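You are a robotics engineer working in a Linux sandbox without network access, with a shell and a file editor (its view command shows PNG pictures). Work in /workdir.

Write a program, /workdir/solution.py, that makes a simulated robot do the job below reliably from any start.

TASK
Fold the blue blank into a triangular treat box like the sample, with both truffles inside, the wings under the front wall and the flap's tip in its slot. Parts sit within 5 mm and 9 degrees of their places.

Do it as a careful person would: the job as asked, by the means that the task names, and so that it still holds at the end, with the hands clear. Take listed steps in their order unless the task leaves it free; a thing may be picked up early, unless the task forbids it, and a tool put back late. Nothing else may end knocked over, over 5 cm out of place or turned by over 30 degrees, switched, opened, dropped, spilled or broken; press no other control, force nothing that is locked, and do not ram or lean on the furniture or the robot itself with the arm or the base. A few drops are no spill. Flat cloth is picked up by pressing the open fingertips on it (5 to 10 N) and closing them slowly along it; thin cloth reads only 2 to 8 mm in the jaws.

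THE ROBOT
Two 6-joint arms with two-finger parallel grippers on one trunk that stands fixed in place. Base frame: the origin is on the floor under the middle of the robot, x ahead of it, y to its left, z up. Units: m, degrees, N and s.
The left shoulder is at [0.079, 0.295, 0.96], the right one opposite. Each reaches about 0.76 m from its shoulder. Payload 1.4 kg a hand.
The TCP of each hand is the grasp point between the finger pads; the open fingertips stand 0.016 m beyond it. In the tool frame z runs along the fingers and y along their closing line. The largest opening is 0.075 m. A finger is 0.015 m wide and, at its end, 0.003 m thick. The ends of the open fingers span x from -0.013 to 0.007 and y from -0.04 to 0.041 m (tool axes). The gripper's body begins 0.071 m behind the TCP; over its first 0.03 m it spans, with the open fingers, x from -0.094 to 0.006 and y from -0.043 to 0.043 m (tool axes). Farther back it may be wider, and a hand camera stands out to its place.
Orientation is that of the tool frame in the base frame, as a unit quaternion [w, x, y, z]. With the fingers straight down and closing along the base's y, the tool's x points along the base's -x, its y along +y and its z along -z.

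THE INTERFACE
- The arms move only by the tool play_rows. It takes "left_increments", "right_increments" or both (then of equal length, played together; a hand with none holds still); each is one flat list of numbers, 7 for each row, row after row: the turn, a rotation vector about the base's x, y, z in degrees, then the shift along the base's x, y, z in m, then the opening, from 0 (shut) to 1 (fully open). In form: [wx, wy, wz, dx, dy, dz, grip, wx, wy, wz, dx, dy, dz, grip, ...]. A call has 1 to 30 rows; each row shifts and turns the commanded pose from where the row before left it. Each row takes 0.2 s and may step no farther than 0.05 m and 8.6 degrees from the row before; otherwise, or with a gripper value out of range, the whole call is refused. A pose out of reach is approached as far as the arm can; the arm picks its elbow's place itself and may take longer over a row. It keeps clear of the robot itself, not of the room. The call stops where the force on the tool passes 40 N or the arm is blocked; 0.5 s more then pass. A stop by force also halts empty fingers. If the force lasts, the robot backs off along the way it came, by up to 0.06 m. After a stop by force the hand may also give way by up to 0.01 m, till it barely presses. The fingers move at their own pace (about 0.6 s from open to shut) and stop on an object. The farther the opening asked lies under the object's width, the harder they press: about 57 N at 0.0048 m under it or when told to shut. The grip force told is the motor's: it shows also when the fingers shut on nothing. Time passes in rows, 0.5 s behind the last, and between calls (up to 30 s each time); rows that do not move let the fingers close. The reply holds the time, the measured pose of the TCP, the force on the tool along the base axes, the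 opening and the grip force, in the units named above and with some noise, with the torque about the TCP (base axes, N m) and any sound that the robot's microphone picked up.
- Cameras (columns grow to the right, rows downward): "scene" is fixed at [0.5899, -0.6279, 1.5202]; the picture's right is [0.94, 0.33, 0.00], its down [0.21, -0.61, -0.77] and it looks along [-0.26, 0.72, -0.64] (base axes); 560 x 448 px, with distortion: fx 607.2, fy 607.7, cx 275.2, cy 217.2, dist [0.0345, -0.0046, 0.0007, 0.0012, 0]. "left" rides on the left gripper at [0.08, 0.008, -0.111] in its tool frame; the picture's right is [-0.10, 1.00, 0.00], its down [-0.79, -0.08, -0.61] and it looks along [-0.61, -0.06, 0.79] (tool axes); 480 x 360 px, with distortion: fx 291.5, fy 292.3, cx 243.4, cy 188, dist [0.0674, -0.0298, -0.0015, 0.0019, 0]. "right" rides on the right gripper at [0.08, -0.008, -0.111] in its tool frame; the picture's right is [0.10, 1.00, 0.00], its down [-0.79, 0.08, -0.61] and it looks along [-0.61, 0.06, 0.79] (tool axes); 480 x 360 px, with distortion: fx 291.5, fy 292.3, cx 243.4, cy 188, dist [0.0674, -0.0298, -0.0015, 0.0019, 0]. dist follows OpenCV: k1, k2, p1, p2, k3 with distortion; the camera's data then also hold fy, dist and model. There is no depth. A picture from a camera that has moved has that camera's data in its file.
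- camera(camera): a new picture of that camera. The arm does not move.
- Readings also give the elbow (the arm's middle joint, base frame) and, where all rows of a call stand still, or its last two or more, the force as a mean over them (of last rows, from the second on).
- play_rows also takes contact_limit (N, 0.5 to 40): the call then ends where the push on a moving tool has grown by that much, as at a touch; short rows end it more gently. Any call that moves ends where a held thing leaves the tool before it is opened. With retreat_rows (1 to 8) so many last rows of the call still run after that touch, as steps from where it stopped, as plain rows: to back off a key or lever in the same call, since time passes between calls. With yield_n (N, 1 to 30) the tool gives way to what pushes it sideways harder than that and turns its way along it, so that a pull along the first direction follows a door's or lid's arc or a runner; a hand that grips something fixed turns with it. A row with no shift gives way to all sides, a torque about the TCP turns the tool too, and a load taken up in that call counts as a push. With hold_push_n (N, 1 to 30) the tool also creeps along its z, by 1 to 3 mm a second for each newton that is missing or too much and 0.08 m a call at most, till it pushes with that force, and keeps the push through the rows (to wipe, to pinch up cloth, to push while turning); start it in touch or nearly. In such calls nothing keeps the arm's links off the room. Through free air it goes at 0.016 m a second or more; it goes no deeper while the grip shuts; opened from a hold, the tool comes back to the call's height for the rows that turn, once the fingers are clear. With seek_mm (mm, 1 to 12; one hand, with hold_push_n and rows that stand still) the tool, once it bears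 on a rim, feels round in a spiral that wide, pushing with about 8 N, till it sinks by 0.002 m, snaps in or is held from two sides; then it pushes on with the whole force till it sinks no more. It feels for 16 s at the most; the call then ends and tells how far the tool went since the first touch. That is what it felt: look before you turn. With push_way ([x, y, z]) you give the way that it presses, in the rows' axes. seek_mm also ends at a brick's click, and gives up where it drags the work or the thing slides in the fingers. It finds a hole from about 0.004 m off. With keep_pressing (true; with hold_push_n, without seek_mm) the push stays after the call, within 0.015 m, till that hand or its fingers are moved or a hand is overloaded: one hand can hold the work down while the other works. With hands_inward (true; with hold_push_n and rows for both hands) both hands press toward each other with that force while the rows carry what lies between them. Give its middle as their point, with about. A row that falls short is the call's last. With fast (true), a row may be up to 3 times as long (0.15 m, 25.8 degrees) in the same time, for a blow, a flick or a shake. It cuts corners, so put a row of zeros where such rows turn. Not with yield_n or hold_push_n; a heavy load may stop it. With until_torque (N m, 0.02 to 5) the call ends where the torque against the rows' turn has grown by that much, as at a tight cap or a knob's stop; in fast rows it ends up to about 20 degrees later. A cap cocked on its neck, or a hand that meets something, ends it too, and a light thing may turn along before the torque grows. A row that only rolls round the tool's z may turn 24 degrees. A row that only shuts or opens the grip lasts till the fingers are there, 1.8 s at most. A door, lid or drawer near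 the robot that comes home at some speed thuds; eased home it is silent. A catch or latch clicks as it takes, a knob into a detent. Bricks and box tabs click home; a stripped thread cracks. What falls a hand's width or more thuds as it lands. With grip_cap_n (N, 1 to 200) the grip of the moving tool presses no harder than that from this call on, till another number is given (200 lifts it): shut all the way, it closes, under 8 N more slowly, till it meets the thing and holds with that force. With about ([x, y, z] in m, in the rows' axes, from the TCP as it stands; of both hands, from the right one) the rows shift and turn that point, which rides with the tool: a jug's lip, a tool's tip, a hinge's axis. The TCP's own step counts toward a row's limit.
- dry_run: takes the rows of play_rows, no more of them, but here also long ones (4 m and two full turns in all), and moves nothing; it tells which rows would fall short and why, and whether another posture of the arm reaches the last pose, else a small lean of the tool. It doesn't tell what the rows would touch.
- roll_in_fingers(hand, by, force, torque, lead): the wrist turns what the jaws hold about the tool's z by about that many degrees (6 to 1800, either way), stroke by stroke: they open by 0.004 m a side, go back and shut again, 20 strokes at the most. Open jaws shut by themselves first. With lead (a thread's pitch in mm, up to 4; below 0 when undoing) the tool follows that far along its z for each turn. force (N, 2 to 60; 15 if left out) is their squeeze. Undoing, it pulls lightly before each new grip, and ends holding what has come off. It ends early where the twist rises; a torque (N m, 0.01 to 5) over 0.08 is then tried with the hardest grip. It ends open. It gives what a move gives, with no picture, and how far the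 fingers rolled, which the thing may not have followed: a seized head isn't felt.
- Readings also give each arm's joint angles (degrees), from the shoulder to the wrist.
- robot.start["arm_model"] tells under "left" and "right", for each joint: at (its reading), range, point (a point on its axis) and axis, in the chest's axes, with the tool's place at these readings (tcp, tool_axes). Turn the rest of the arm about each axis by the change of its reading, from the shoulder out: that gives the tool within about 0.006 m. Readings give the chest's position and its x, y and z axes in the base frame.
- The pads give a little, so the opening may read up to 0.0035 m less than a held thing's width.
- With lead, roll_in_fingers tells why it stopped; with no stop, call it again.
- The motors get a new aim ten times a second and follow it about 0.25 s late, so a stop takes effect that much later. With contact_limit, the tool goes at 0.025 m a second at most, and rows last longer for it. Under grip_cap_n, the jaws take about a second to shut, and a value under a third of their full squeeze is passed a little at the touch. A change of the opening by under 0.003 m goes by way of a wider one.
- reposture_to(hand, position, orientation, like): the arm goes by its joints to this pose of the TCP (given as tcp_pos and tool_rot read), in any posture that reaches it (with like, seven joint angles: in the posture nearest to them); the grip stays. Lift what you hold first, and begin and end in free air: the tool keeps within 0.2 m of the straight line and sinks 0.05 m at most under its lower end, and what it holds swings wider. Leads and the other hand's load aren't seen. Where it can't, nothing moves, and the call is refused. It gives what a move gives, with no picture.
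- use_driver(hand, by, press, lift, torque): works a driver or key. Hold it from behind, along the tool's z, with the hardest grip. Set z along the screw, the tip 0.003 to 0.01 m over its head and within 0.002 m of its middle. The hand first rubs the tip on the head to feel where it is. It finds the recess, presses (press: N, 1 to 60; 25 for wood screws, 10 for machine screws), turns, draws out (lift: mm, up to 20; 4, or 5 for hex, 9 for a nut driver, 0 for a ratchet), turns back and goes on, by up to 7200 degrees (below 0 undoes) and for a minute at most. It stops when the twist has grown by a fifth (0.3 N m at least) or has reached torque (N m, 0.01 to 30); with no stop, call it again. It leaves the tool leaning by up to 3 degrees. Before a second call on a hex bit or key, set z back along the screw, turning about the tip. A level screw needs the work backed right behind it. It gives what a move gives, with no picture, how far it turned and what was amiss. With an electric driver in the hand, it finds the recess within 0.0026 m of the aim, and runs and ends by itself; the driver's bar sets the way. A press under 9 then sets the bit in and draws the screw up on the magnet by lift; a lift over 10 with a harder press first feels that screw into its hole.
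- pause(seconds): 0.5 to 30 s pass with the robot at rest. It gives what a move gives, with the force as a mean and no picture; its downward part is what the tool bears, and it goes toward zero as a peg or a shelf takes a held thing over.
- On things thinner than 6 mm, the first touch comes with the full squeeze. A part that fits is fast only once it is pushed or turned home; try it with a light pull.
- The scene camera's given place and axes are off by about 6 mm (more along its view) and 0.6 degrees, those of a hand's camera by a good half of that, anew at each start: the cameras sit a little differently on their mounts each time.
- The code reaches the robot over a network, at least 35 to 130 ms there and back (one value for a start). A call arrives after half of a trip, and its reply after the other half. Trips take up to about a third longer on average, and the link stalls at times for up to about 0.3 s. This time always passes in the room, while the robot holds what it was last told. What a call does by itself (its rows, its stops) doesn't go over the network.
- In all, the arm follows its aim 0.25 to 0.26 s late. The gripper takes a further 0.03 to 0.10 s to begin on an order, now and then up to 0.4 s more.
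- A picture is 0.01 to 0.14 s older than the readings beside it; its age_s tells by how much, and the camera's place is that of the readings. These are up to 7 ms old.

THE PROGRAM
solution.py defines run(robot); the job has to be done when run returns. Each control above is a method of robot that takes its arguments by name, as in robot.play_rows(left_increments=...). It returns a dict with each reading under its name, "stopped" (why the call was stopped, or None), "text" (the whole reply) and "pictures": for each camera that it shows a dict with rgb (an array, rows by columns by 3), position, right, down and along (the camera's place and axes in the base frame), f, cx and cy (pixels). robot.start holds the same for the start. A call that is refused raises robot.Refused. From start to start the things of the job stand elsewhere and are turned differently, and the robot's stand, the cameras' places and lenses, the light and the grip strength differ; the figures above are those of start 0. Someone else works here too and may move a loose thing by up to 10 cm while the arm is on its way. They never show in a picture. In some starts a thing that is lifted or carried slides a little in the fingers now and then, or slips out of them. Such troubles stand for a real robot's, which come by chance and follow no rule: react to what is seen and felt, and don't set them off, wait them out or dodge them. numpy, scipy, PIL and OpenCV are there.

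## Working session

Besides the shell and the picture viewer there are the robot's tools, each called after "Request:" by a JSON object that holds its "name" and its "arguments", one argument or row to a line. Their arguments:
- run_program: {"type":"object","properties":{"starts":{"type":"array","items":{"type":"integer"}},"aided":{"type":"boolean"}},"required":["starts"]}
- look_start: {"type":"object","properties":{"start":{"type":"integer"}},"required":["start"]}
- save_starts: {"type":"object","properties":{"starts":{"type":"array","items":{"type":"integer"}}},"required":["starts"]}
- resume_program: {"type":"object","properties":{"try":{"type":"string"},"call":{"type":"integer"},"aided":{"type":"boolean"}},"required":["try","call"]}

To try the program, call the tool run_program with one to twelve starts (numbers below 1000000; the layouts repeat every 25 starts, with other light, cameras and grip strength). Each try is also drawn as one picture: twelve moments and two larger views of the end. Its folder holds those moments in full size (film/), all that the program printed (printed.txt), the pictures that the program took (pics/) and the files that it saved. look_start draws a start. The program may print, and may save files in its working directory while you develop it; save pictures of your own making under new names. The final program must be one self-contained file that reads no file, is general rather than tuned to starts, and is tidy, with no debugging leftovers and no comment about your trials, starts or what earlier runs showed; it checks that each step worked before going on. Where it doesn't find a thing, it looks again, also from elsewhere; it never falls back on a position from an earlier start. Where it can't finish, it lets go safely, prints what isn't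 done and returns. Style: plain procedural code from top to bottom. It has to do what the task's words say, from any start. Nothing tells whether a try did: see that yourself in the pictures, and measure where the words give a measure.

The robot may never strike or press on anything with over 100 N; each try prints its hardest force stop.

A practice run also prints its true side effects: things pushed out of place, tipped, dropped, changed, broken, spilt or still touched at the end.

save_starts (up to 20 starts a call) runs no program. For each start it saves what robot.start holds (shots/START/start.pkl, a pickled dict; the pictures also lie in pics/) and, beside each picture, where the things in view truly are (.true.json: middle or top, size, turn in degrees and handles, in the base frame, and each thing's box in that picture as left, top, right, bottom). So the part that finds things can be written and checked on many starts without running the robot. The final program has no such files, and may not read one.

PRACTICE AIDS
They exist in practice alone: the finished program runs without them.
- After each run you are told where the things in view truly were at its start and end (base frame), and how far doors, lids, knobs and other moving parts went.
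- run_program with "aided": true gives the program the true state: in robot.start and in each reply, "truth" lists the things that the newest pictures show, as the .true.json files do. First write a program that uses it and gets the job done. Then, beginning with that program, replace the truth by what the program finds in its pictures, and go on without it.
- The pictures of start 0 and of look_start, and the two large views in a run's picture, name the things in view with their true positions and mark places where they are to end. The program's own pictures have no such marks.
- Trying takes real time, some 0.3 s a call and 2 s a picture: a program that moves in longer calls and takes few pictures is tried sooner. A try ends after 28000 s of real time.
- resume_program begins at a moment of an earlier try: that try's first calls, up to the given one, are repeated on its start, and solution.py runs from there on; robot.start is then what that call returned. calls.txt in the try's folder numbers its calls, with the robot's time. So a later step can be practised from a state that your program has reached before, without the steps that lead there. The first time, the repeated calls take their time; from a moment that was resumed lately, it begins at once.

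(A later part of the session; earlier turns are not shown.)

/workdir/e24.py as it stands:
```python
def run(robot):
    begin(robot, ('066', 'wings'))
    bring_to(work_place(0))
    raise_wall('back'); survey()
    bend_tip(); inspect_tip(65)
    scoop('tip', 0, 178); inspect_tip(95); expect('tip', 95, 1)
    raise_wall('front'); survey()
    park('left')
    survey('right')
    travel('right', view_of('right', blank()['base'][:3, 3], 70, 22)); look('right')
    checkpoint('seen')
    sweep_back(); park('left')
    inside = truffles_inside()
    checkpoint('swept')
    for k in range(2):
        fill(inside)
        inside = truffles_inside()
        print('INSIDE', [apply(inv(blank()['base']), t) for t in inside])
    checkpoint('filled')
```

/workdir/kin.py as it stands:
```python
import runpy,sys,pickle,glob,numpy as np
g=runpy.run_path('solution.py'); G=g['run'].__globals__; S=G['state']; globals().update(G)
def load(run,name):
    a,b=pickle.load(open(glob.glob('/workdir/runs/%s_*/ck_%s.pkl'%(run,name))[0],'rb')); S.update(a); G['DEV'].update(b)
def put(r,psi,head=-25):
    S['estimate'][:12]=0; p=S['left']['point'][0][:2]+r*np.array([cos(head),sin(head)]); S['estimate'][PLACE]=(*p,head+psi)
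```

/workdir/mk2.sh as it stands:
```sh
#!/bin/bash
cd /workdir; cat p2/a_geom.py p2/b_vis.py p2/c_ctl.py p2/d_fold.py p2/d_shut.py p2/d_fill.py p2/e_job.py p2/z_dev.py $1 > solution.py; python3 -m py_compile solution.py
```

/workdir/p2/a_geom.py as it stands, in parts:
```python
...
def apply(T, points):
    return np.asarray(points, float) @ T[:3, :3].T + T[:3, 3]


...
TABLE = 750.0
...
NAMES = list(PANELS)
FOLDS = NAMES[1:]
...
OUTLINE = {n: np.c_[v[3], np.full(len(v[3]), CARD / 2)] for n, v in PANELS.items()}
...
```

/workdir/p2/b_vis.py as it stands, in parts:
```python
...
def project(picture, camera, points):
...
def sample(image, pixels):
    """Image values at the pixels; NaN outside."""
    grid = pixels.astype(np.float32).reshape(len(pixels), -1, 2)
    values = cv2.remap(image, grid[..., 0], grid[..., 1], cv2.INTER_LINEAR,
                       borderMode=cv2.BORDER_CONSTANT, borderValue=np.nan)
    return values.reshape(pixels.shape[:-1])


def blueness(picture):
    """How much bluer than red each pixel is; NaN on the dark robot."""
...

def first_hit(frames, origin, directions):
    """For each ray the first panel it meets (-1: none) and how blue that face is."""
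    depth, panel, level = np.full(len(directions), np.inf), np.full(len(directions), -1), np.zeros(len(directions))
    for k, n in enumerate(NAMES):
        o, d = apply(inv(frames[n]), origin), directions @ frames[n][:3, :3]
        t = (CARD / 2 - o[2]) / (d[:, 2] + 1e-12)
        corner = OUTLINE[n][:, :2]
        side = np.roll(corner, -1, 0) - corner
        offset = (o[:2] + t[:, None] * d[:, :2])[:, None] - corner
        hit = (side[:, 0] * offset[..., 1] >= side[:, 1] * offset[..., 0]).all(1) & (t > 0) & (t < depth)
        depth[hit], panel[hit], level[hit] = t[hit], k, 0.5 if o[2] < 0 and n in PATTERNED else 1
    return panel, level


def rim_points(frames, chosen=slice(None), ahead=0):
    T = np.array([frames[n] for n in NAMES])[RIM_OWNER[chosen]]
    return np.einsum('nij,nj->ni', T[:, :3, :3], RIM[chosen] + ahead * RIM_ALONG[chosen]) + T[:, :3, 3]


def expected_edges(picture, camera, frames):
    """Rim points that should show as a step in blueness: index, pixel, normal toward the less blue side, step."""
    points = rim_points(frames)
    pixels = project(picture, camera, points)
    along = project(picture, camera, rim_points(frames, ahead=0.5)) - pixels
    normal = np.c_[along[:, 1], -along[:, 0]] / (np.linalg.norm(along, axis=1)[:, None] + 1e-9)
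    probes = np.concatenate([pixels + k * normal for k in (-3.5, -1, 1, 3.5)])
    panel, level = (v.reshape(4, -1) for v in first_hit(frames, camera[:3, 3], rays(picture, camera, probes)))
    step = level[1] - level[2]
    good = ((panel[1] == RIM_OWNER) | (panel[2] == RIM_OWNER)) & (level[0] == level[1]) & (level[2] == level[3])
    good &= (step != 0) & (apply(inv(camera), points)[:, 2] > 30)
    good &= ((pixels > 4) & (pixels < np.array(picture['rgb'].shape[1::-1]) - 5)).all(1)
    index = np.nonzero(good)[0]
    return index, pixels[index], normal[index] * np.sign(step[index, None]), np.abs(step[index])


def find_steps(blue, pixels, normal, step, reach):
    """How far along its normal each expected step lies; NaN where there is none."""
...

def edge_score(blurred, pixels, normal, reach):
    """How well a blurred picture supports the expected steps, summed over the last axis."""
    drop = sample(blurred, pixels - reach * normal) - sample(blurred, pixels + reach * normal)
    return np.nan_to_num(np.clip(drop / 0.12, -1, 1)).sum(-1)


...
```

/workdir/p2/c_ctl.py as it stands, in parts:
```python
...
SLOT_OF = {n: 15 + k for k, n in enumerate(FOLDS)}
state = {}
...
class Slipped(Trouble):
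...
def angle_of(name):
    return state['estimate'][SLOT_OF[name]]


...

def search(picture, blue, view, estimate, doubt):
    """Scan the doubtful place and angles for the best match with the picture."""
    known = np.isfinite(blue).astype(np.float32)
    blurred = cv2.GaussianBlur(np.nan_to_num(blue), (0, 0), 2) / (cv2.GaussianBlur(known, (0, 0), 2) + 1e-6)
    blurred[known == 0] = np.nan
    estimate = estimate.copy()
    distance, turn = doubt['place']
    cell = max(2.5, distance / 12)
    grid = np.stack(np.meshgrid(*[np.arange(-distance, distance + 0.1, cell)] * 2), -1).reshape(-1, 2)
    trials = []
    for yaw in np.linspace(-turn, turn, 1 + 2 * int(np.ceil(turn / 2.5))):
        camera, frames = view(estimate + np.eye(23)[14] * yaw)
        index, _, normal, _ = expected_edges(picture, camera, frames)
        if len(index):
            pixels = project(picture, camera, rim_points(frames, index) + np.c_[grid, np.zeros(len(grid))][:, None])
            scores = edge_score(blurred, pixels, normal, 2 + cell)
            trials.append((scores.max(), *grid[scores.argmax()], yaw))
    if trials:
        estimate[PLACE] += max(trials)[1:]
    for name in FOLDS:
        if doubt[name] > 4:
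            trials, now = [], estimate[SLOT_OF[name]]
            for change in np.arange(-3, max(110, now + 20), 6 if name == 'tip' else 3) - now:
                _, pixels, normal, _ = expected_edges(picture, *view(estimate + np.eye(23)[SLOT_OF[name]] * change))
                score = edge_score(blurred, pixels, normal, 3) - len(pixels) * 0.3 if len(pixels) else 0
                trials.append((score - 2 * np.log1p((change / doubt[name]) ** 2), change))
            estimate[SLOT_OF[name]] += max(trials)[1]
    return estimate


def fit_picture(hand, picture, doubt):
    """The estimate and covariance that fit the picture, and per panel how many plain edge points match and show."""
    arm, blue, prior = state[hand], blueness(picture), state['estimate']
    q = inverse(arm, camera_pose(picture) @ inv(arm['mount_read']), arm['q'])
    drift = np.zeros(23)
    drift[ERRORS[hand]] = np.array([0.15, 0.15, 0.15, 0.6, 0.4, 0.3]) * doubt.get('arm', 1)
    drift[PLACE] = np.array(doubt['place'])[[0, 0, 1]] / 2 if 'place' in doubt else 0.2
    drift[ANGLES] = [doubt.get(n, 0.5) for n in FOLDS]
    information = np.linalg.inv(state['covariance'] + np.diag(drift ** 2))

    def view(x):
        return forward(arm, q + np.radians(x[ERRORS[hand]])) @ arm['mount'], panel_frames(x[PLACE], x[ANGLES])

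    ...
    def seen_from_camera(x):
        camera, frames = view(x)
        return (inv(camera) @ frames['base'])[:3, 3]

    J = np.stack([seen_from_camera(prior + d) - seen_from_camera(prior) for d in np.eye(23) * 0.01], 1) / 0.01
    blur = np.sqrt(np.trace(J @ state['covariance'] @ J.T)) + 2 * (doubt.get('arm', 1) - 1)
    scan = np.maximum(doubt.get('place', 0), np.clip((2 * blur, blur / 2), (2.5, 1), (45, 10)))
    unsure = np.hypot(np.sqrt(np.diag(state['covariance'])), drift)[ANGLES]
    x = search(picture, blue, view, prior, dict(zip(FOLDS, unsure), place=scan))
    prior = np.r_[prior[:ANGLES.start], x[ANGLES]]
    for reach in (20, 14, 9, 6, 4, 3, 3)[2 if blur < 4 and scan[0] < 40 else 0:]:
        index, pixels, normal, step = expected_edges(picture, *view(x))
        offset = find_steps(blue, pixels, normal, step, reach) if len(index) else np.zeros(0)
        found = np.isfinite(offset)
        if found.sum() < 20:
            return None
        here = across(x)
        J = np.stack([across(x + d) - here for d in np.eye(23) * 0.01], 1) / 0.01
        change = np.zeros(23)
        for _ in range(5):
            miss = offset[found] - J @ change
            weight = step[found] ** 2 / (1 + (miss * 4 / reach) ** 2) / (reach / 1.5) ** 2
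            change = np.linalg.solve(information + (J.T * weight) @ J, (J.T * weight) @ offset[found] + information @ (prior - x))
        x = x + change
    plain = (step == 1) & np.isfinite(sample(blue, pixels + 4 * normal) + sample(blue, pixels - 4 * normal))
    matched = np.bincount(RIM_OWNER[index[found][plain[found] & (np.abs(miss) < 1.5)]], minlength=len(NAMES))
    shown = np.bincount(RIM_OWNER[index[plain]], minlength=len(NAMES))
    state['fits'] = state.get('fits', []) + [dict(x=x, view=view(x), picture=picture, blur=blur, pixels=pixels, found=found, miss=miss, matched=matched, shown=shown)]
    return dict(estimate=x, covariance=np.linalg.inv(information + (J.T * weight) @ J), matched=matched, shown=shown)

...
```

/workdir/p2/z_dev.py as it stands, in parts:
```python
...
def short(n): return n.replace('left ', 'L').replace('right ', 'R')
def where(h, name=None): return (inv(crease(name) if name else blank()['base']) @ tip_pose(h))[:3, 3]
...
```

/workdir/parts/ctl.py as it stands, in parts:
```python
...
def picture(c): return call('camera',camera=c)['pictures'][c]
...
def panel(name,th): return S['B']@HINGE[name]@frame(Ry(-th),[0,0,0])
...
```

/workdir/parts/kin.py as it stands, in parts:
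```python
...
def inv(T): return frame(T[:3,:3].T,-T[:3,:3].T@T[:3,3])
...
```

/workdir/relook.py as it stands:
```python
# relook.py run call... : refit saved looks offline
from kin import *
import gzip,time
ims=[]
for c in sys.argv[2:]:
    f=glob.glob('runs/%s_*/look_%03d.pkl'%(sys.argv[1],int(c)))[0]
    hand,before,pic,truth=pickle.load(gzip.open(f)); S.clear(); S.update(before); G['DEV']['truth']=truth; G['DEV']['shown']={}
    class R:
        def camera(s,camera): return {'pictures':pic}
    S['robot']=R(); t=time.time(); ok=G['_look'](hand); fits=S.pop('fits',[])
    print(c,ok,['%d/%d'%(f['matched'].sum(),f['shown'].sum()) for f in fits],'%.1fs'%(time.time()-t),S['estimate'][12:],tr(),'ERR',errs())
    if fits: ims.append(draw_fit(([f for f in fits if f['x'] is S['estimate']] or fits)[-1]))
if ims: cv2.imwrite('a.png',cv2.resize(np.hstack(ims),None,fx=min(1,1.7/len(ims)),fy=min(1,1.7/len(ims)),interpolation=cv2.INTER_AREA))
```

Request:
{"name": "resume_program", "arguments": {
  "try": "runs/066_start3",
  "call": 192,
  "aided": true
}}

```text
start 3: the program crashed; ended at 383 s after 44 calls; force stops 1, the hardest at 40 N; side effects: none; picture: runs/067_start3/film.png
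truly, at the start (base frame, m): blue box blank middle [0.49, 0.089, 0.751], turned 5.0 degrees; gold truffle middle [0.424, -0.15, 0.764], turned -84.0 degrees; gold truffle middle [0.43, -0.208, 0.764], turned -84.0 degrees; ruler middle [0.42, -0.58, 0.751], turned -10.0 degrees; finished sample box middle [0.481, 0.365, 0.782], turned -120.0 degrees; blue box blank tip middle [0.476, 0.244, 0.751], turned to 0.0 degrees (shut 90.0, open 0.0); kitchen scale tare button middle [0.604, -0.615, 0.769], slid to -0.0 (shut 0.0, open 0.002); blue box blank flap middle [0.479, 0.213, 0.751], turned to 0.0 degrees (shut 120.0, open 0.0); long blue card offcut middle [0.611, 0.371, 0.75], its own corners [[0.585, 0.423, 0.75], [0.61, 0.332, 0.75], [0.636, 0.356, 0.75], [0.636, 0.356, 0.75]], 100% lying open; blue box blank back middle [0.484, 0.16, 0.751], turned to 0.0 degrees (shut 120.0, open 0.0); kitchen scale middle [0.69, -0.56, 0.759], turned -90.0 degrees; blue box blank left end middle [0.421, 0.083, 0.751], turned to 0.0 degrees (shut 90.0, open 0.0); truffle dish middle [0.427, -0.179, 0.754], turned -84.0 degrees
truly, at the end (base frame, m): blue box blank middle [0.483, 0.057, 0.751], turned -22.0 degrees; gold truffle middle [0.424, -0.15, 0.764], turned -84.0 degrees; gold truffle middle [0.43, -0.208, 0.764], turned -84.0 degrees; blue box blank tip middle [0.542, 0.201, 0.751], turned to 0.4 degrees (shut 90.0, open 0.0); blue box blank flap middle [0.53, 0.172, 0.751], turned to -0.1 degrees (shut 120.0, open 0.0); blue box blank back middle [0.51, 0.123, 0.751], turned to 0.0 degrees (shut 120.0, open 0.0); white liner of the base tape middle [0.68, 0.161, 0.77], turned -90.0 degrees; finished sample box middle [0.492, 0.351, 0.782], turned -117.0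 degrees; back base flap of the blue box middle [0.699, 0.194, 0.754], turned to -0.1 degrees (shut 90.0, open 0.0); taped front base flap of the blue box middle [0.699, 0.161, 0.77], turned to 0.1 degrees (shut 90.0, open 0.0); long blue card offcut middle [0.611, 0.371, 0.75], its own corners [[0.585, 0.423, 0.75], [0.61, 0.332, 0.75], [0.636, 0.356, 0.75], [0.636, 0.356, 0.75]], 100% lying open; base of the mint box middle [0.673, 0.093, 0.774], turned to -0.0 degrees (shut 0.0, open 19.0); left base tab of the blue box middle [0.725, 0.2, 0.767], turned to 90.2 degrees (shut 90.0, open 0.0); blue box blank right end middle [0.529, 0.039, 0.77], turned to 91.7 degrees (shut 90.0, open 0.0); blue box blank left end middle [0.436, 0.077, 0.77], turned to 85.7 degrees (shut 90.0, open 0.0); right base tab of the blue box middle [0.725, 0.154, 0.774], turned to 90.0 degrees (shut 90.0, open 0.0)
truly, parts that move: blue box blank tip turns from 90 (shut) to 0 (open) degrees: 0 at the start, 0 to 0.4 on the way, 0.4 at the end; kitchen scale tare button slides from 0 (shut) to 2 (open) mm: -0 at the start, -0 to -0 on the way, -0 at the end; blue box blank flap turns from 120 (shut) to 0 (open) degrees: 0 at the start, -0.1 to 0 on the way, -0.1 at the end; blue box blank back turns from 120 (shut) to 0 (open) degrees: 0 at the start, 0 to 0.9 on the way, 0 at the end; blue box blank left end turns from 90 (shut) to 0 (open) degrees: 0 at the start, 0 to 99.2 on the way, 85.7 at the end; blue box blank right wing turns from 90 (shut) to 0 (open) degrees: -1 at the start, -1 to 152.1 on the way, 80.5 at the end; blue box blank left wing turns from 90 (shut) to 0 (open) degrees: 0.1 at the start, -2 to 156.7 on the way, 83.5 at the end; blue box blank right end turns from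 90 (shut) to 0 (open) degrees: 92 at the start, 74.8 to 102.5 on the way, 91.7 at the end
Ll 194 True 50/54 b1.9  j [-0.5 -2.   1. ] [494  87   4] T 493 76 4  
  around 199 w 14.2 f 0.1 F [-4.6  1.1  0.4] tip [ -2.  -11.6  31.7] T 493 76 4 
  pinched 201 w 0.4 f 51.5 F [-0.2  1.5 -0.2] tip [ -1.6 -11.   32.1] T 495 76 4 
Ll 206 True 194/194 b2.2  j [-2.   4.7  1.1] [491  92 -26] T 493 82 -26  ERR Lend-19
Ll 208 True 146/149 b2.3  j [-0.1 -1.8  1.1] [493  91 -26] T 493 82 -26  ERR Lend-20
  around 212 w 13.6 f 0.0 F [ 4.5 -1.8 -2.3] tip [  8.8 -10.1  30.3] T 493 82 -26 
  pinched 214 w 0.0 f 39.0 F [ 2.7 -1.8 -2.2] tip [  8.7 -11.2  30.2] T 493 82 -26 
  tipped (54, 8, 12, -1) 216 w 0.0 f 39.2 F [-8.1 -1.1  1.5] tip [-53.4  40.6  36.8] T 493 82 -25 Lend=86
Ll 221 True 183/183 b2.2  j [-2.1 12.5 -0.7] [491  82 -19] T 491 72 -19  ERR Lend-11
Ll 223 True 119/122 b3.2  j [ 0.9 -0.1 -0. ] [490  81 -19] T 491 72 -19  ERR Lend-11
Ll 229 True 114/116 b1.6  j [0.4 0.9 0.1] [490  80 -18] T 490 68 -19  ERR Lend-11
  around 235 w 15.6 f 0.0 F [ 2.4 13.8 11.3] tip [7.4 1.3 6.6] T 490 68 -19 
   STOP 236 stopped in row 1 (left hand): the force on the tool passed its limit a 0.0 0.0
Traceback (most recent call last):
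  File "solution.py", line 1421, in run
    bend_tip(); inspect_tip(65)
    ~~~~~~~~^^
  File "solution.py", line 866, in bend_tip
    grip('left', 0)
    ~~~~^^^^^^^^^^^
  File "solution.py", line 508, in grip
    play({hand: [(state[hand]['command'], opening)]}, still, cap)
    ~~~~^^^^^^^^^^^^^^^^^^^^^^^^^^^^^^^^^^^^^^^^^^^^^^^^^^^^^^^^^
  File "solution.py", line 458, in play
    raise (Slipped if 'held thing' in stop else Trouble)('the arm was ' + stop)
<run_path>.Trouble: the arm was stopped in row 1 (left hand): the force on the tool passed its limit at 40 N (the readings are from after the stop); the commanded pose is now the measured one
```

```bash
cd /workdir && python - <<'E'
import cv2,numpy as np
ims=[cv2.imread('runs/067_start3/fit_%03d.jpg'%c) for c in (206,208)]
cv2.imwrite('a.png',cv2.resize(np.hstack(ims),None,fx=.8,fy=.8,interpolation=cv2.INTER_AREA))
E
```

```text
(no output)
```

View /workdir/a.png

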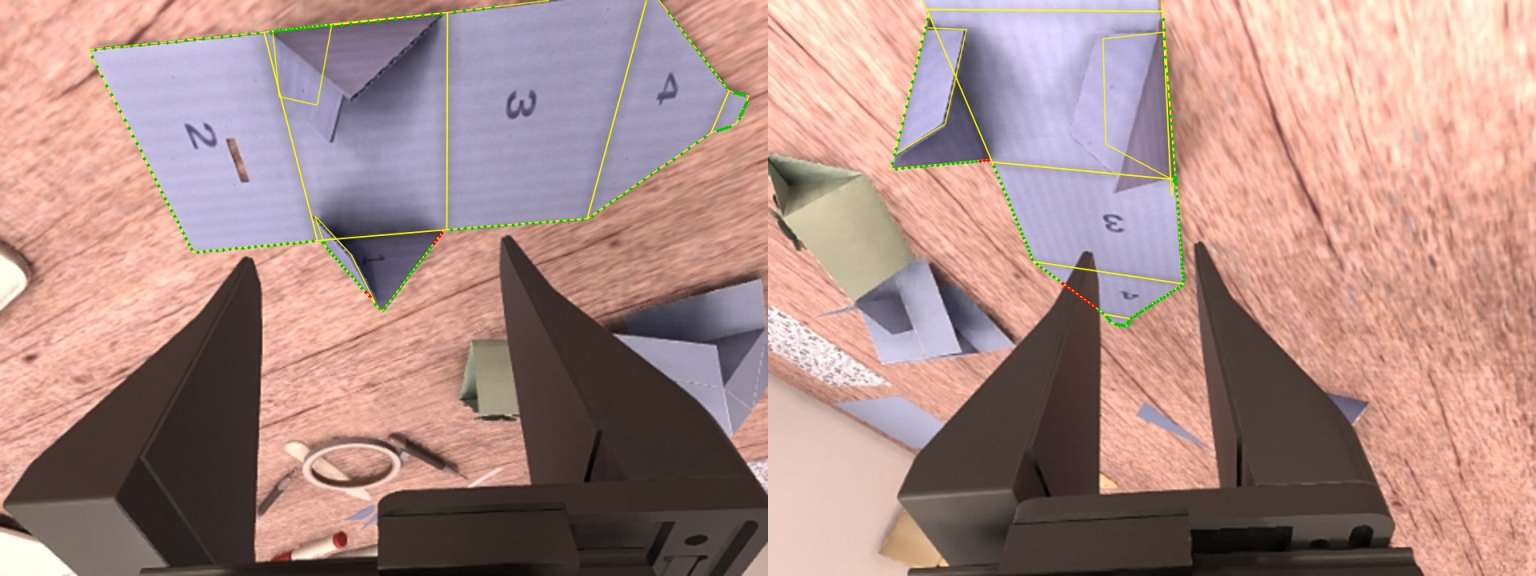

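```bash
cd /workdir && cp -r p2 p2_bak8 && python - <<'E'
s=open('p2/b_vis.py').read()
s=s.replace('''def first_hit(frames''','''def sharpness(picture):
    """How fast the brightness changes at each pixel, as a share of itself."""
    light = np.log(cv2.GaussianBlur(picture['rgb'].astype(np.float32).mean(2), (0, 0), 1) + 20)
    return np.hypot(*np.gradient(light))


def first_hit(frames''')
s=s.replace('''    """Rim points that should show as a step in blueness: index, pixel, normal toward the less blue side, step."""''',
'''    """Rim points that should show: index, pixel, normal toward the less blue side, step in blueness (0: blue on blue)."""''')
s=s.replace('''    good &= (step != 0) & (apply(inv(camera), points)[:, 2] > 30)
''','''    faces = np.array([frames[n][:3, 2] for n in NAMES])
    shaded = (level.min(0) == 1) & (panel[0] == panel[1]) & (panel[2] == panel[3]) & (np.abs((faces[panel[1]] * faces[panel[2]]).sum(1)) < 0.8)
    good &= ((step != 0) | shaded) & (apply(inv(camera), points)[:, 2] > 30)
''')
s=s.replace("normal[index] * np.sign(step[index, None])","normal[index] * np.where(step[index, None] < 0, -1, 1)")
s=s.replace('''def edge_score(''','''def find_lines(sharp, pixels, normal, reach):
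    """How far along its normal each expected change of shade lies; NaN where there is none."""
    offsets = np.arange(-reach - 2.5, reach + 2.51, 0.5)
    profile = np.nan_to_num(sample(sharp, pixels[:, None] + offsets[:, None] * normal[:, None]))
    windows = np.lib.stride_tricks.sliding_window_view(profile, 11, axis=1)
    best = (windows.mean(2) * (1 - 0.3 * (offsets[5:-5] / reach) ** 2)).argmax(1)
    window = windows[np.arange(len(best)), best]
    fine = window ** 2 @ np.linspace(-2.5, 2.5, 11) / ((window ** 2).sum(1) + 1e-9)
    return np.where((window.max(1) > 0.025) & (np.abs(fine) < 1), offsets[best + 5] + fine, np.nan)


def edge_score(''')
open('p2/b_vis.py','w').write(s)

s=open('p2/c_ctl.py').read()
s=s.replace("def search(picture, blue, view, estimate, doubt):","def search(picture, blue, sharp, view, estimate, doubt):")
s=s.replace('''    estimate = estimate.copy()
    distance''','''    lines = np.clip((cv2.dilate(sharp, np.ones((5, 5), np.uint8)) - 0.02) * 40, 0, 1) * known
    estimate = estimate.copy()
    distance''')
s=s.replace('''        index, _, normal, _ = expected_edges(picture, camera, frames)
        if len(index):
            pixels = project(picture, camera, rim_points(frames, index) + np.c_[grid, np.zeros(len(grid))][:, None])
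            scores = edge_score(blurred, pixels, normal, 2 + cell)
''','''        index, _, normal, step = expected_edges(picture, camera, frames)
        if step.any():
            pixels = project(picture, camera, rim_points(frames, index[step > 0]) + np.c_[grid, np.zeros(len(grid))][:, None])
            scores = edge_score(blurred, pixels, normal[step > 0], 2 + cell)
''')
s=s.replace('''                _, pixels, normal, _ = expected_edges(picture, *view(estimate + np.eye(23)[SLOT_OF[name]] * change))
                score = edge_score(blurred, pixels, normal, 3) - len(pixels) * 0.3 if len(pixels) else 0
''','''                _, pixels, normal, step = expected_edges(picture, *view(estimate + np.eye(23)[SLOT_OF[name]] * change))
                score = edge_score(blurred, pixels[step > 0], normal[step > 0], 3) + sample(lines, pixels[step == 0]).sum() - len(pixels) * 0.3
''')
s=s.replace("arm, blue, prior = state[hand], blueness(picture), state['estimate']","arm, blue, sharp, prior = state[hand], blueness(picture), sharpness(picture), state['estimate']")
s=s.replace("x = search(picture, blue, view,","x = search(picture, blue, sharp, view,")
s=s.replace('''        offset = find_steps(blue, pixels, normal, step, reach) if len(index) else np.zeros(0)
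''','''        if len(index) < 20:
            return None
        offset = np.where(step > 0, find_steps(blue, pixels, normal, step, reach), find_lines(sharp, pixels, normal, min(reach, 6)))
        offset[np.isnan(sample(blue, pixels))] = np.nan
''')
s=s.replace("weight = step[found] ** 2 /","weight = np.maximum(step[found], 0.5) ** 2 /")
open('p2/c_ctl.py','w').write(s)
s=open('p2/b_vis.py').read()
s=s.replace('''    grid = pixels.astype(np.float32).reshape(len(pixels), -1, 2)
''','''    if not pixels.size:
        return np.zeros(pixels.shape[:-1])
    grid = pixels.astype(np.float32).reshape(len(pixels), -1, 2)
''')
open('p2/b_vis.py','w').write(s)
E
./mk2.sh e24.py
cat > evalfit.py <<'E'
# evalfit.py [wide] runs... : refit all saved looks; report angle errors
from kin import *
import gzip,time
args=sys.argv[1:]; wide=args[0]=='wide'; args=args[wide:]
E={n:[] for n in FOLDS}; bad=[]; n=0; t0=time.time()
for r in args:
  for f in sorted(glob.glob('runs/%s_*/look_*.pkl'%r)):
    hand,before,pic,truth=pickle.load(gzip.open(f)); S.clear(); S.update(before)
    if not truth: continue
    if wide: S['doubt']={**S['doubt'],**{k:10 for k in FOLDS if k!='tip'}}
    class R:
        def camera(s,camera): return {'pictures':pic}
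    S['robot']=R(); ok=G['_look'](hand); fits=S.pop('fits',[]); n+=1
    if not ok: bad.append(f[5:8]+'/'+f[-7:-4]+' fail'); continue
    for k in FOLDS:
        if k in truth:
            e=angle_of(k)-truth[k]['now']; E[k].append(e)
            if abs(e)>(12 if k=='tip' or 'wing' in k else 5): bad.append('%s/%s %s%+.0f'%(f[5:8],f[-7:-4],short(k),e))
print(n,'looks %.1fs each'%((time.time()-t0)/n))
for k in FOLDS: print(k,'mean %.1f'%np.mean(E[k]),np.percentile(np.abs(E[k]),[50,90,98]),end=' | ')
print(); print(bad)
E
python relook.py 067 206 208 221; (python evalfit.py 064 066 067 061 058 > /tmp/ev1.txt &  python evalfit.py wide 064 066 067 061 058 > /tmp/ev2.txt; wait); cat /tmp/ev1.txt /tmp/ev2.txt
```

```text
206 True ['182/182'] 0.4s [491.1  92.3 -25.8   1.5   1.1  -1.    0.   92.3  92.9  83.3  88.8] T 493 82 -26 Rend=92 Lend=94 Rwing=80 Lwing=84 ERR 
208 True ['145/148'] 0.2s [492.7  91.4 -25.9   1.7   0.9  -1.    0.1  92.5  74.2  82.9  71.8] T 493 82 -26 Rend=92 Lend=94 Rwing=80 Lwing=84 ERR Lend-20 Lwing-12
221 True ['182/182'] 0.3s [490.7  81.5 -19.2   1.7   0.7  -0.9   0.1  92.5  74.6  83.1  86.8] T 491 72 -19 Rend=92 Lend=86 Rwing=80 Lwing=84 ERR Lend-11
42 looks 0.4s each
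front mean 0.5 [0.6 0.9 1.1] | back mean 0.2 [0.2 0.4 0.5] | flap mean -0.9 [0.9 1.7 1.9] | tip mean 0.2 [0.1 1.6 9.1] | right end mean 0.2 [0.3 0.6 1. ] | left end mean -1.2 [ 0.5  4.4 13.3] | right wing mean 2.8 [2.9 5.  5.2] | left wing mean 2.5 [ 4.2  8.  12.6] | 
['064/193 Lwing+15', '067/208 Lend-20', '067/221 Lend-11', '067/223 Lend-11', '067/229 Lend-11', '058/249 tip+28', '058/306 fail', '058/308 fail', '058/310 fail', '058/312 fail']
42 looks 1.2s each
front mean 0.0 [0.7 1.9 7.3] | back mean -0.1 [0.3 1.3 3. ] | flap mean -0.7 [0.8 2.6 3.4] | tip mean -0.5 [0.1 1.6 2.1] | right end mean -2.0 [ 0.6  1.9 32.4] | left end mean 0.1 [ 0.7  1.6 11. ] | right wing mean 2.8 [ 2.5 15.9 36.8] | left wing mean 3.7 [ 3.4  8.2 20.5] | 
['064/163 Lwing+46', '067/194 Rend+6', '067/194 Rwing+14', '067/221 Rwing-21', '067/223 Lend-11', '067/229 Lend-11', '061/294 Rend+8', '061/308 Rend-101', '061/308 Rwing+48', '061/325 Rwing+33', '061/328 front-18', '058/249 Lend+12', '058/278 Rwing-26', '058/306 fail', '058/308 fail', '058/310 fail', '058/312 fail']
```

View /workdir/a.png

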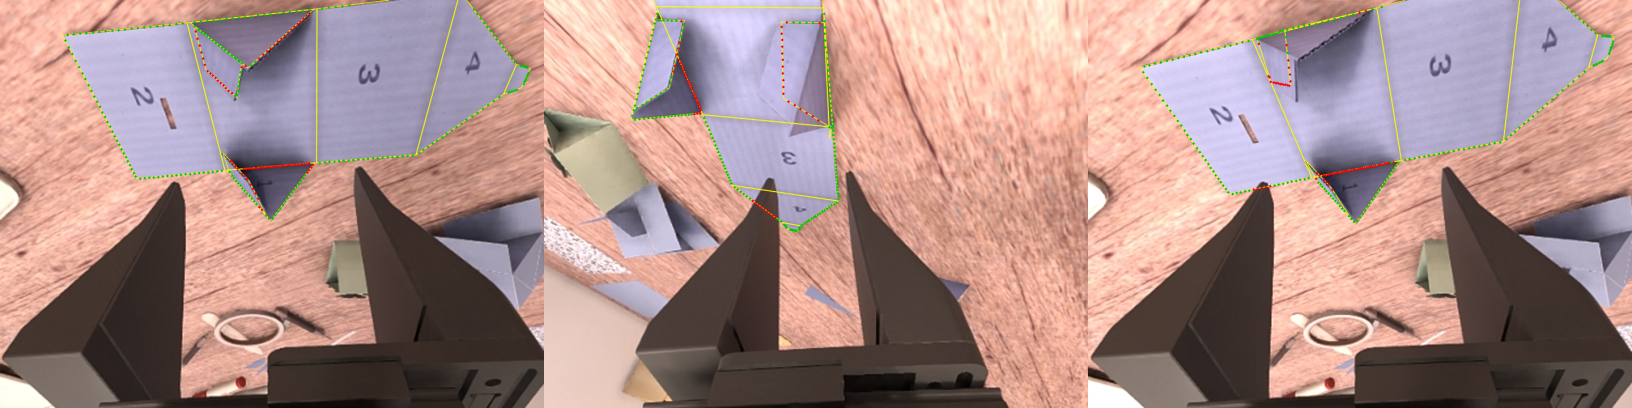

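```bash
cd /workdir && python - <<'E'
s=open('p2/b_vis.py').read()
s=s.replace('''    """How fast the brightness changes at each pixel, as a share of itself."""
    light = np.log(cv2.GaussianBlur(picture['rgb'].astype(np.float32).mean(2), (0, 0), 1) + 20)
    return np.hypot(*np.gradient(light))
''','''    """How much faster the colour changes at each pixel than in its surroundings, as a share of itself."""
    light = np.log(cv2.GaussianBlur(picture['rgb'].astype(np.float32), (0, 0), 1) + 20)
    slope = np.sqrt(np.square(np.gradient(light, axis=(0, 1))).sum(0).mean(2))
    return slope - cv2.blur(cv2.erode(slope, np.ones((9, 9), np.uint8)), (9, 9))
''')
s=s.replace("    good &= ((step != 0) | shaded) &","    good &= ((step != 0) | shaded & (points[:, 2] > TABLE + 4)) &")
s=s.replace("window.max(1) > 0.025","window.max(1) > 0.016")
open('p2/b_vis.py','w').write(s)
s=open('p2/c_ctl.py').read()
s=s.replace("- 0.02) * 40, 0, 1) * known","- 0.01) * 60, 0, 1) * known")
s=s.replace("sample(lines, pixels[step == 0]).sum() - len(pixels) * 0.3","sample(lines, pixels[step == 0]).sum() - len(pixels) * 0.3")
open('p2/c_ctl.py','w').write(s)
s=open('relook.py').read()
s=s.replace("    class R:","    if os.environ.get('WIDE'): S['doubt']={**S['doubt'],**{k:10 for k in FOLDS if k!='tip'}}\n    class R:").replace("import gzip,time","import gzip,time,os")
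s=s.replace("for c in sys.argv[2:]:\n    f=glob.glob('runs/%s_*/look_%03d.pkl'%(sys.argv[1],int(c)))[0]","for c in sys.argv[1:]:\n    f=glob.glob('runs/%s_*/look_%03d.pkl'%(c.split('/')[0],int(c.split('/')[1])))[0]")
s=s.replace("if ims: cv2.imwrite('a.png',cv2.resize(np.hstack(ims),None,fx=min(1,1.7/len(ims)),fy=min(1,1.7/len(ims)),interpolation=cv2.INTER_AREA))",
"""if len(ims)>3: ims+=[ims[0]*0]*(len(ims)%2); im=np.vstack([np.hstack(ims[:len(ims)//2]),np.hstack(ims[len(ims)//2:])])
else: im=np.hstack(ims)
k=min(.75,1500/im.shape[1]); cv2.imwrite('a.png',cv2.resize(im,None,fx=k,fy=k,interpolation=cv2.INTER_AREA))""")
open('relook.py','w').write(s)
E
./mk2.sh e24.py; (python evalfit.py 064 066 067 061 058 > /tmp/ev1.txt &  python evalfit.py wide 064 066 067 061 058 > /tmp/ev2.txt; wait); cat /tmp/ev1.txt /tmp/ev2.txt; WIDE=1 python relook.py 061/308 064/163 061/328 058/249 058/278 067/223
```

```text
42 looks 0.4s each
front mean 0.5 [0.6 0.9 1.1] | back mean 0.2 [0.2 0.4 0.5] | flap mean -0.9 [0.9 1.7 1.8] | tip mean 0.3 [0.1 1.6 9.6] | right end mean 0.3 [0.3 0.6 1.1] | left end mean -1.5 [ 0.5  9.8 13.3] | right wing mean 2.9 [2.9 5.1 5.3] | left wing mean 1.7 [ 4.4  8.2 10.3] | 
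['067/194 Lend-9', '067/208 Lend-20', '067/208 Lwing-12', '067/221 Lend-11', '067/223 Lend-11', '067/229 Lend-11', '058/249 tip+30', '058/306 fail', '058/308 fail', '058/310 fail', '058/312 fail']
42 looks 1.4s each
front mean -0.1 [0.7 1.4 6.8] | back mean -0.6 [0.2 1.2 9.1] | flap mean 3.6 [ 0.8  2.8 72.9] | tip mean -2.1 [ 0.1  2.1 47.7] | right end mean 0.6 [0.5 1.3 5. ] | left end mean -0.0 [ 0.6  1.6 10.9] | right wing mean 1.3 [ 2.6  7.7 22.2] | left wing mean 4.4 [ 4.   9.2 43.7] | 
['064/163 Lwing+43', '066/164 Lwing+45', '067/194 fail', '067/221 Rwing-21', '067/223 Lend-11', '067/229 Lend-11', '061/294 Rend+9', '061/325 Rwing+26', '061/328 front-18', '061/328 flap+62', '061/331 back-23', '061/331 tip-88', '058/249 tip+31', '058/249 Lend+12', '058/278 Rwing-15', '058/283 fail', '058/285 flap+99', '058/306 fail', '058/308 fail', '058/310 fail', '058/312 fail']
061/308 True ['190/193'] 0.9s [482.1  88.2 -24.4  32.   54.8  -1.5  95.3  92.5  88.4  59.5  61.9] T 483 79 -25 front=31 back=55 tip=97 Rend=91 Lend=89 Rwing=69 Lwing=73 ERR Rwing-9 Lwing-11
064/163 True ['84/87'] 0.9s [481.7 101.4 113.2   0.9  -0.   -0.1   0.   91.7  92.6  76.8  43.2] T 481 91 112 Rend=91 Lend=93 Rwing=72 ERR Lwing+43
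061/328 True ['80/112', '80/112', '78/101'] 2.7s [483.5  80.2 -24.6  39.   51.9  60.4  95.2  86.2  85.4  74.9  77.1] T 480 75 -25 front=57 back=53 tip=97 Rend=86 Lend=85 Rwing=69 Lwing=73 ERR front-18 flap+62
058/249 True ['95/98'] 0.8s [482.7  88.3 -24.1   0.1  20.1  -1.2  96.8  91.9 101.2  74.4  81. ] T 483 78 -25 back=20 tip=66 Rend=92 Lend=90 Rwing=69 Lwing=73 ERR tip+31 Lend+12
058/278 True ['96/105', '96/107'] 1.6s [483.   87.2 -24.5  30.4  19.1  -0.8  95.   92.5  88.2  53.5  74.1] T 482 79 -25 front=31 back=19 tip=97 Rend=91 Lend=89 Rwing=69 Lwing=73 ERR Rwing-15
067/223 True ['119/123'] 0.8s [490.1  81.4 -18.8   0.5   0.3  -0.2   0.4  91.6  75.1  86.5  81. ] T 491 72 -19 Rend=92 Lend=86 Rwing=80 Lwing=84 ERR Lend-11
```

View /workdir/a.png

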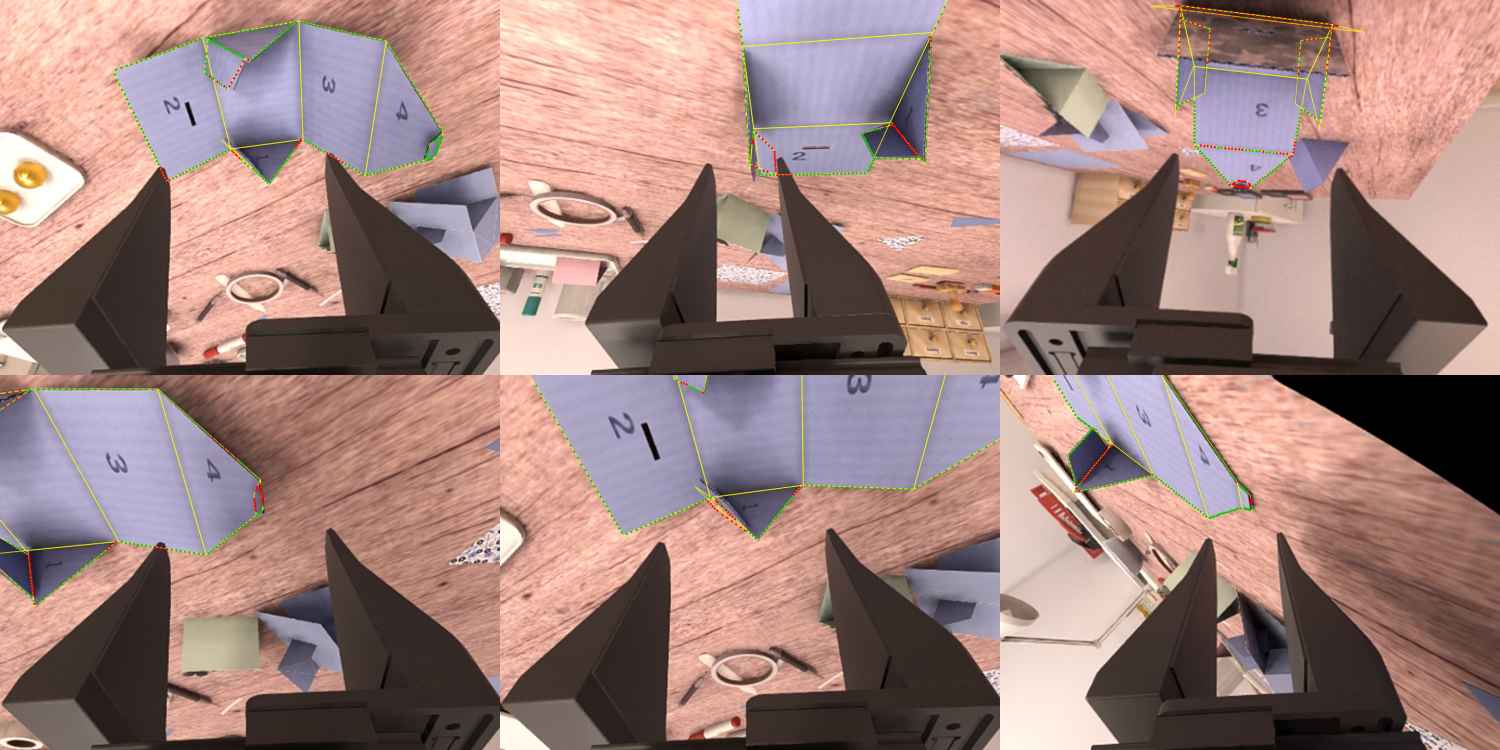

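```bash
cd /workdir && python - <<'E'
s=open('p2/c_ctl.py').read()
s=s.replace('''                score = edge_score(blurred, pixels[step > 0], normal[step > 0], 3) + sample(lines, pixels[step == 0]).sum() - len(pixels) * 0.3
                trials.append((score - 2 * np.log1p((change / doubt[name]) ** 2), change))
''','''                support = np.where(step == 1, step_support(blurred, pixels, normal, 3), sample(lines, pixels))
                crowd = np.maximum(0, 1 - np.linalg.norm(pixels - pixels[:, None], axis=2) / 7).sum(1)
                score = np.nansum((support - 0.35) / crowd * np.where(step == 0.5, 0.4, 1))
                trials.append((score - 2.5 * np.log1p((change / doubt[name]) ** 2), change))
''')
s=s.replace("- 0.01) * 60, 0, 1) * known","- 0.01) * 60, 0, 1) + 0 * blue")
s=s.replace("scores = edge_score(blurred, pixels, normal[step > 0], 2 + cell)","scores = np.nansum(step_support(blurred, pixels, normal[step > 0], 2 + cell), -1)")
open('p2/c_ctl.py','w').write(s)
s=open('p2/b_vis.py').read()
s=s.replace('''def edge_score(blurred, pixels, normal, reach):
    """How well a blurred picture supports the expected steps, summed over the last axis."""''','''def step_support(blurred, pixels, normal, reach):
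    """How well a blurred picture supports each expected step, from -1 to 1."""''')
s=s.replace("    return np.nan_to_num(np.clip(drop / 0.12, -1, 1)).sum(-1)","    return np.clip(drop / 0.12, -1, 1)")
open('p2/b_vis.py','w').write(s)
E
./mk2.sh e24.py; (python evalfit.py 064 066 067 061 058 039 052 051 > /tmp/ev1.txt &  python evalfit.py wide 064 066 067 061 058 > /tmp/ev2.txt; wait); cat /tmp/ev1.txt /tmp/ev2.txt
```

```text
75 looks 0.5s each
front mean 0.5 [0.5 0.9 1.1] | back mean 0.0 [0.1 0.4 0.5] | flap mean -0.7 [0.7 1.6 1.9] | tip mean 0.0 [ 0.   2.1 14.5] | right end mean 0.1 [0.3 0.6 0.8] | left end mean -0.8 [ 0.5  0.8 11.1] | right wing mean 2.6 [2.4 5.2 5.3] | left wing mean 2.4 [ 2.3  7.9 11.3] | 
['064/193 Lwing+14', '067/208 Lend-20', '067/208 Lwing-12', '067/221 Lend-11', '067/223 Lend-11', '067/229 Lend-11', '058/306 fail', '058/308 fail', '058/310 fail', '058/312 fail', '039/147 fail', '039/149 fail', '039/151 fail', '039/153 fail', '051/261 tip+17', '051/262 tip+18']
42 looks 1.6s each
front mean 0.3 [0.7 1.4 2.4] | back mean 0.0 [0.2 1.  2.4] | flap mean -0.9 [0.7 2.3 3.2] | tip mean -0.5 [0.1 1.6 2.2] | right end mean 0.3 [0.6 1.2 1.5] | left end mean -0.5 [ 0.6  1.6 10.7] | right wing mean 2.6 [2.8 5.2 5.8] | left wing mean 2.6 [2.5 8.  9.7] | 
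['064/193 Lwing+13', '067/221 Lend-11', '067/223 Lend-11', '067/229 Lend-11', '058/306 fail', '058/308 fail', '058/310 fail', '058/312 fail']
```

```bash
cd /workdir && python relook.py 051/246 051/247 051/261 051/262 052/261 052/262 && python - <<'E'
from kin import *
import gzip
ims=[]
for c in ('051/247','051/262','052/262'):
    f=glob.glob('runs/%s_*/look_%03d.pkl'%(c.split('/')[0],int(c.split('/')[1])))[0]
    hand,before,pic,truth=pickle.load(gzip.open(f)); S.clear(); S.update(before)
    class R:
        def camera(s,camera): return {'pictures':pic}
    S['robot']=R(); G['_look'](hand); f=S['fits'][-1]; cam,fr=f['view']
    p=project(f['picture'],cam,apply(fr['tip'],OUTLINE['tip'])); c0=p.mean(0).astype(int)-25
    im=cv2.resize(f['picture']['rgb'][c0[1]:c0[1]+50,c0[0]:c0[0]+50,::-1],None,fx=9,fy=9,interpolation=cv2.INTER_CUBIC)
    for n in ('tip','flap'): cv2.polylines(im,[np.round((project(f['picture'],cam,apply(fr[n],OUTLINE[n]))-c0+.5)*9).astype(np.int32)],True,(0,255,255),1,cv2.LINE_AA)
    ims.append(im)
cv2.imwrite('a.png',np.hstack(ims))
E
```

```text
051/246 True ['77/80'] 0.5s [483.3  87.7 -24.3   1.4  20.3  -1.6  66.8  92.   88.8  73.9  81. ] T 483 78 -25 back=20 tip=66 Rend=92 Lend=90 Rwing=69 Lwing=73 ERR 
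051/247 True ['64/66'] 0.3s [483.5  87.4 -24.4   1.4  20.2  -1.9  57.   92.   88.8  73.8  81. ] T 483 78 -25 back=20 tip=66 Rend=92 Lend=90 Rwing=69 Lwing=73 ERR tip-9
051/261 True ['75/77'] 0.5s [482.5  86.  -23.6   1.6  19.1  -1.5  98.8  91.9  88.8  74.2  81. ] T 481 76 -24 back=19 tip=82 Rend=92 Lend=90 Rwing=69 Lwing=73 ERR tip+17
051/262 True ['69/69'] 0.3s [482.8  85.8 -23.6   1.7  19.3  -2.2  99.4  91.9  88.8  74.2  81. ] T 481 76 -24 back=19 tip=82 Rend=92 Lend=90 Rwing=69 Lwing=73 ERR tip+18
052/261 True ['96/96'] 0.6s [482.7  89.3 -25.2   1.6  18.8  -1.2  98.3  91.7  88.8  74.1  81. ] T 483 81 -26 back=19 tip=98 Rend=92 Lend=90 Rwing=69 Lwing=73 ERR 
052/262 True ['96/96'] 0.3s [482.7  89.1 -25.3   1.8  18.9  -1.4  97.6  91.7  88.8  73.9  81. ] T 483 81 -26 back=19 tip=98 Rend=92 Lend=90 Rwing=69 Lwing=73 ERR 
```

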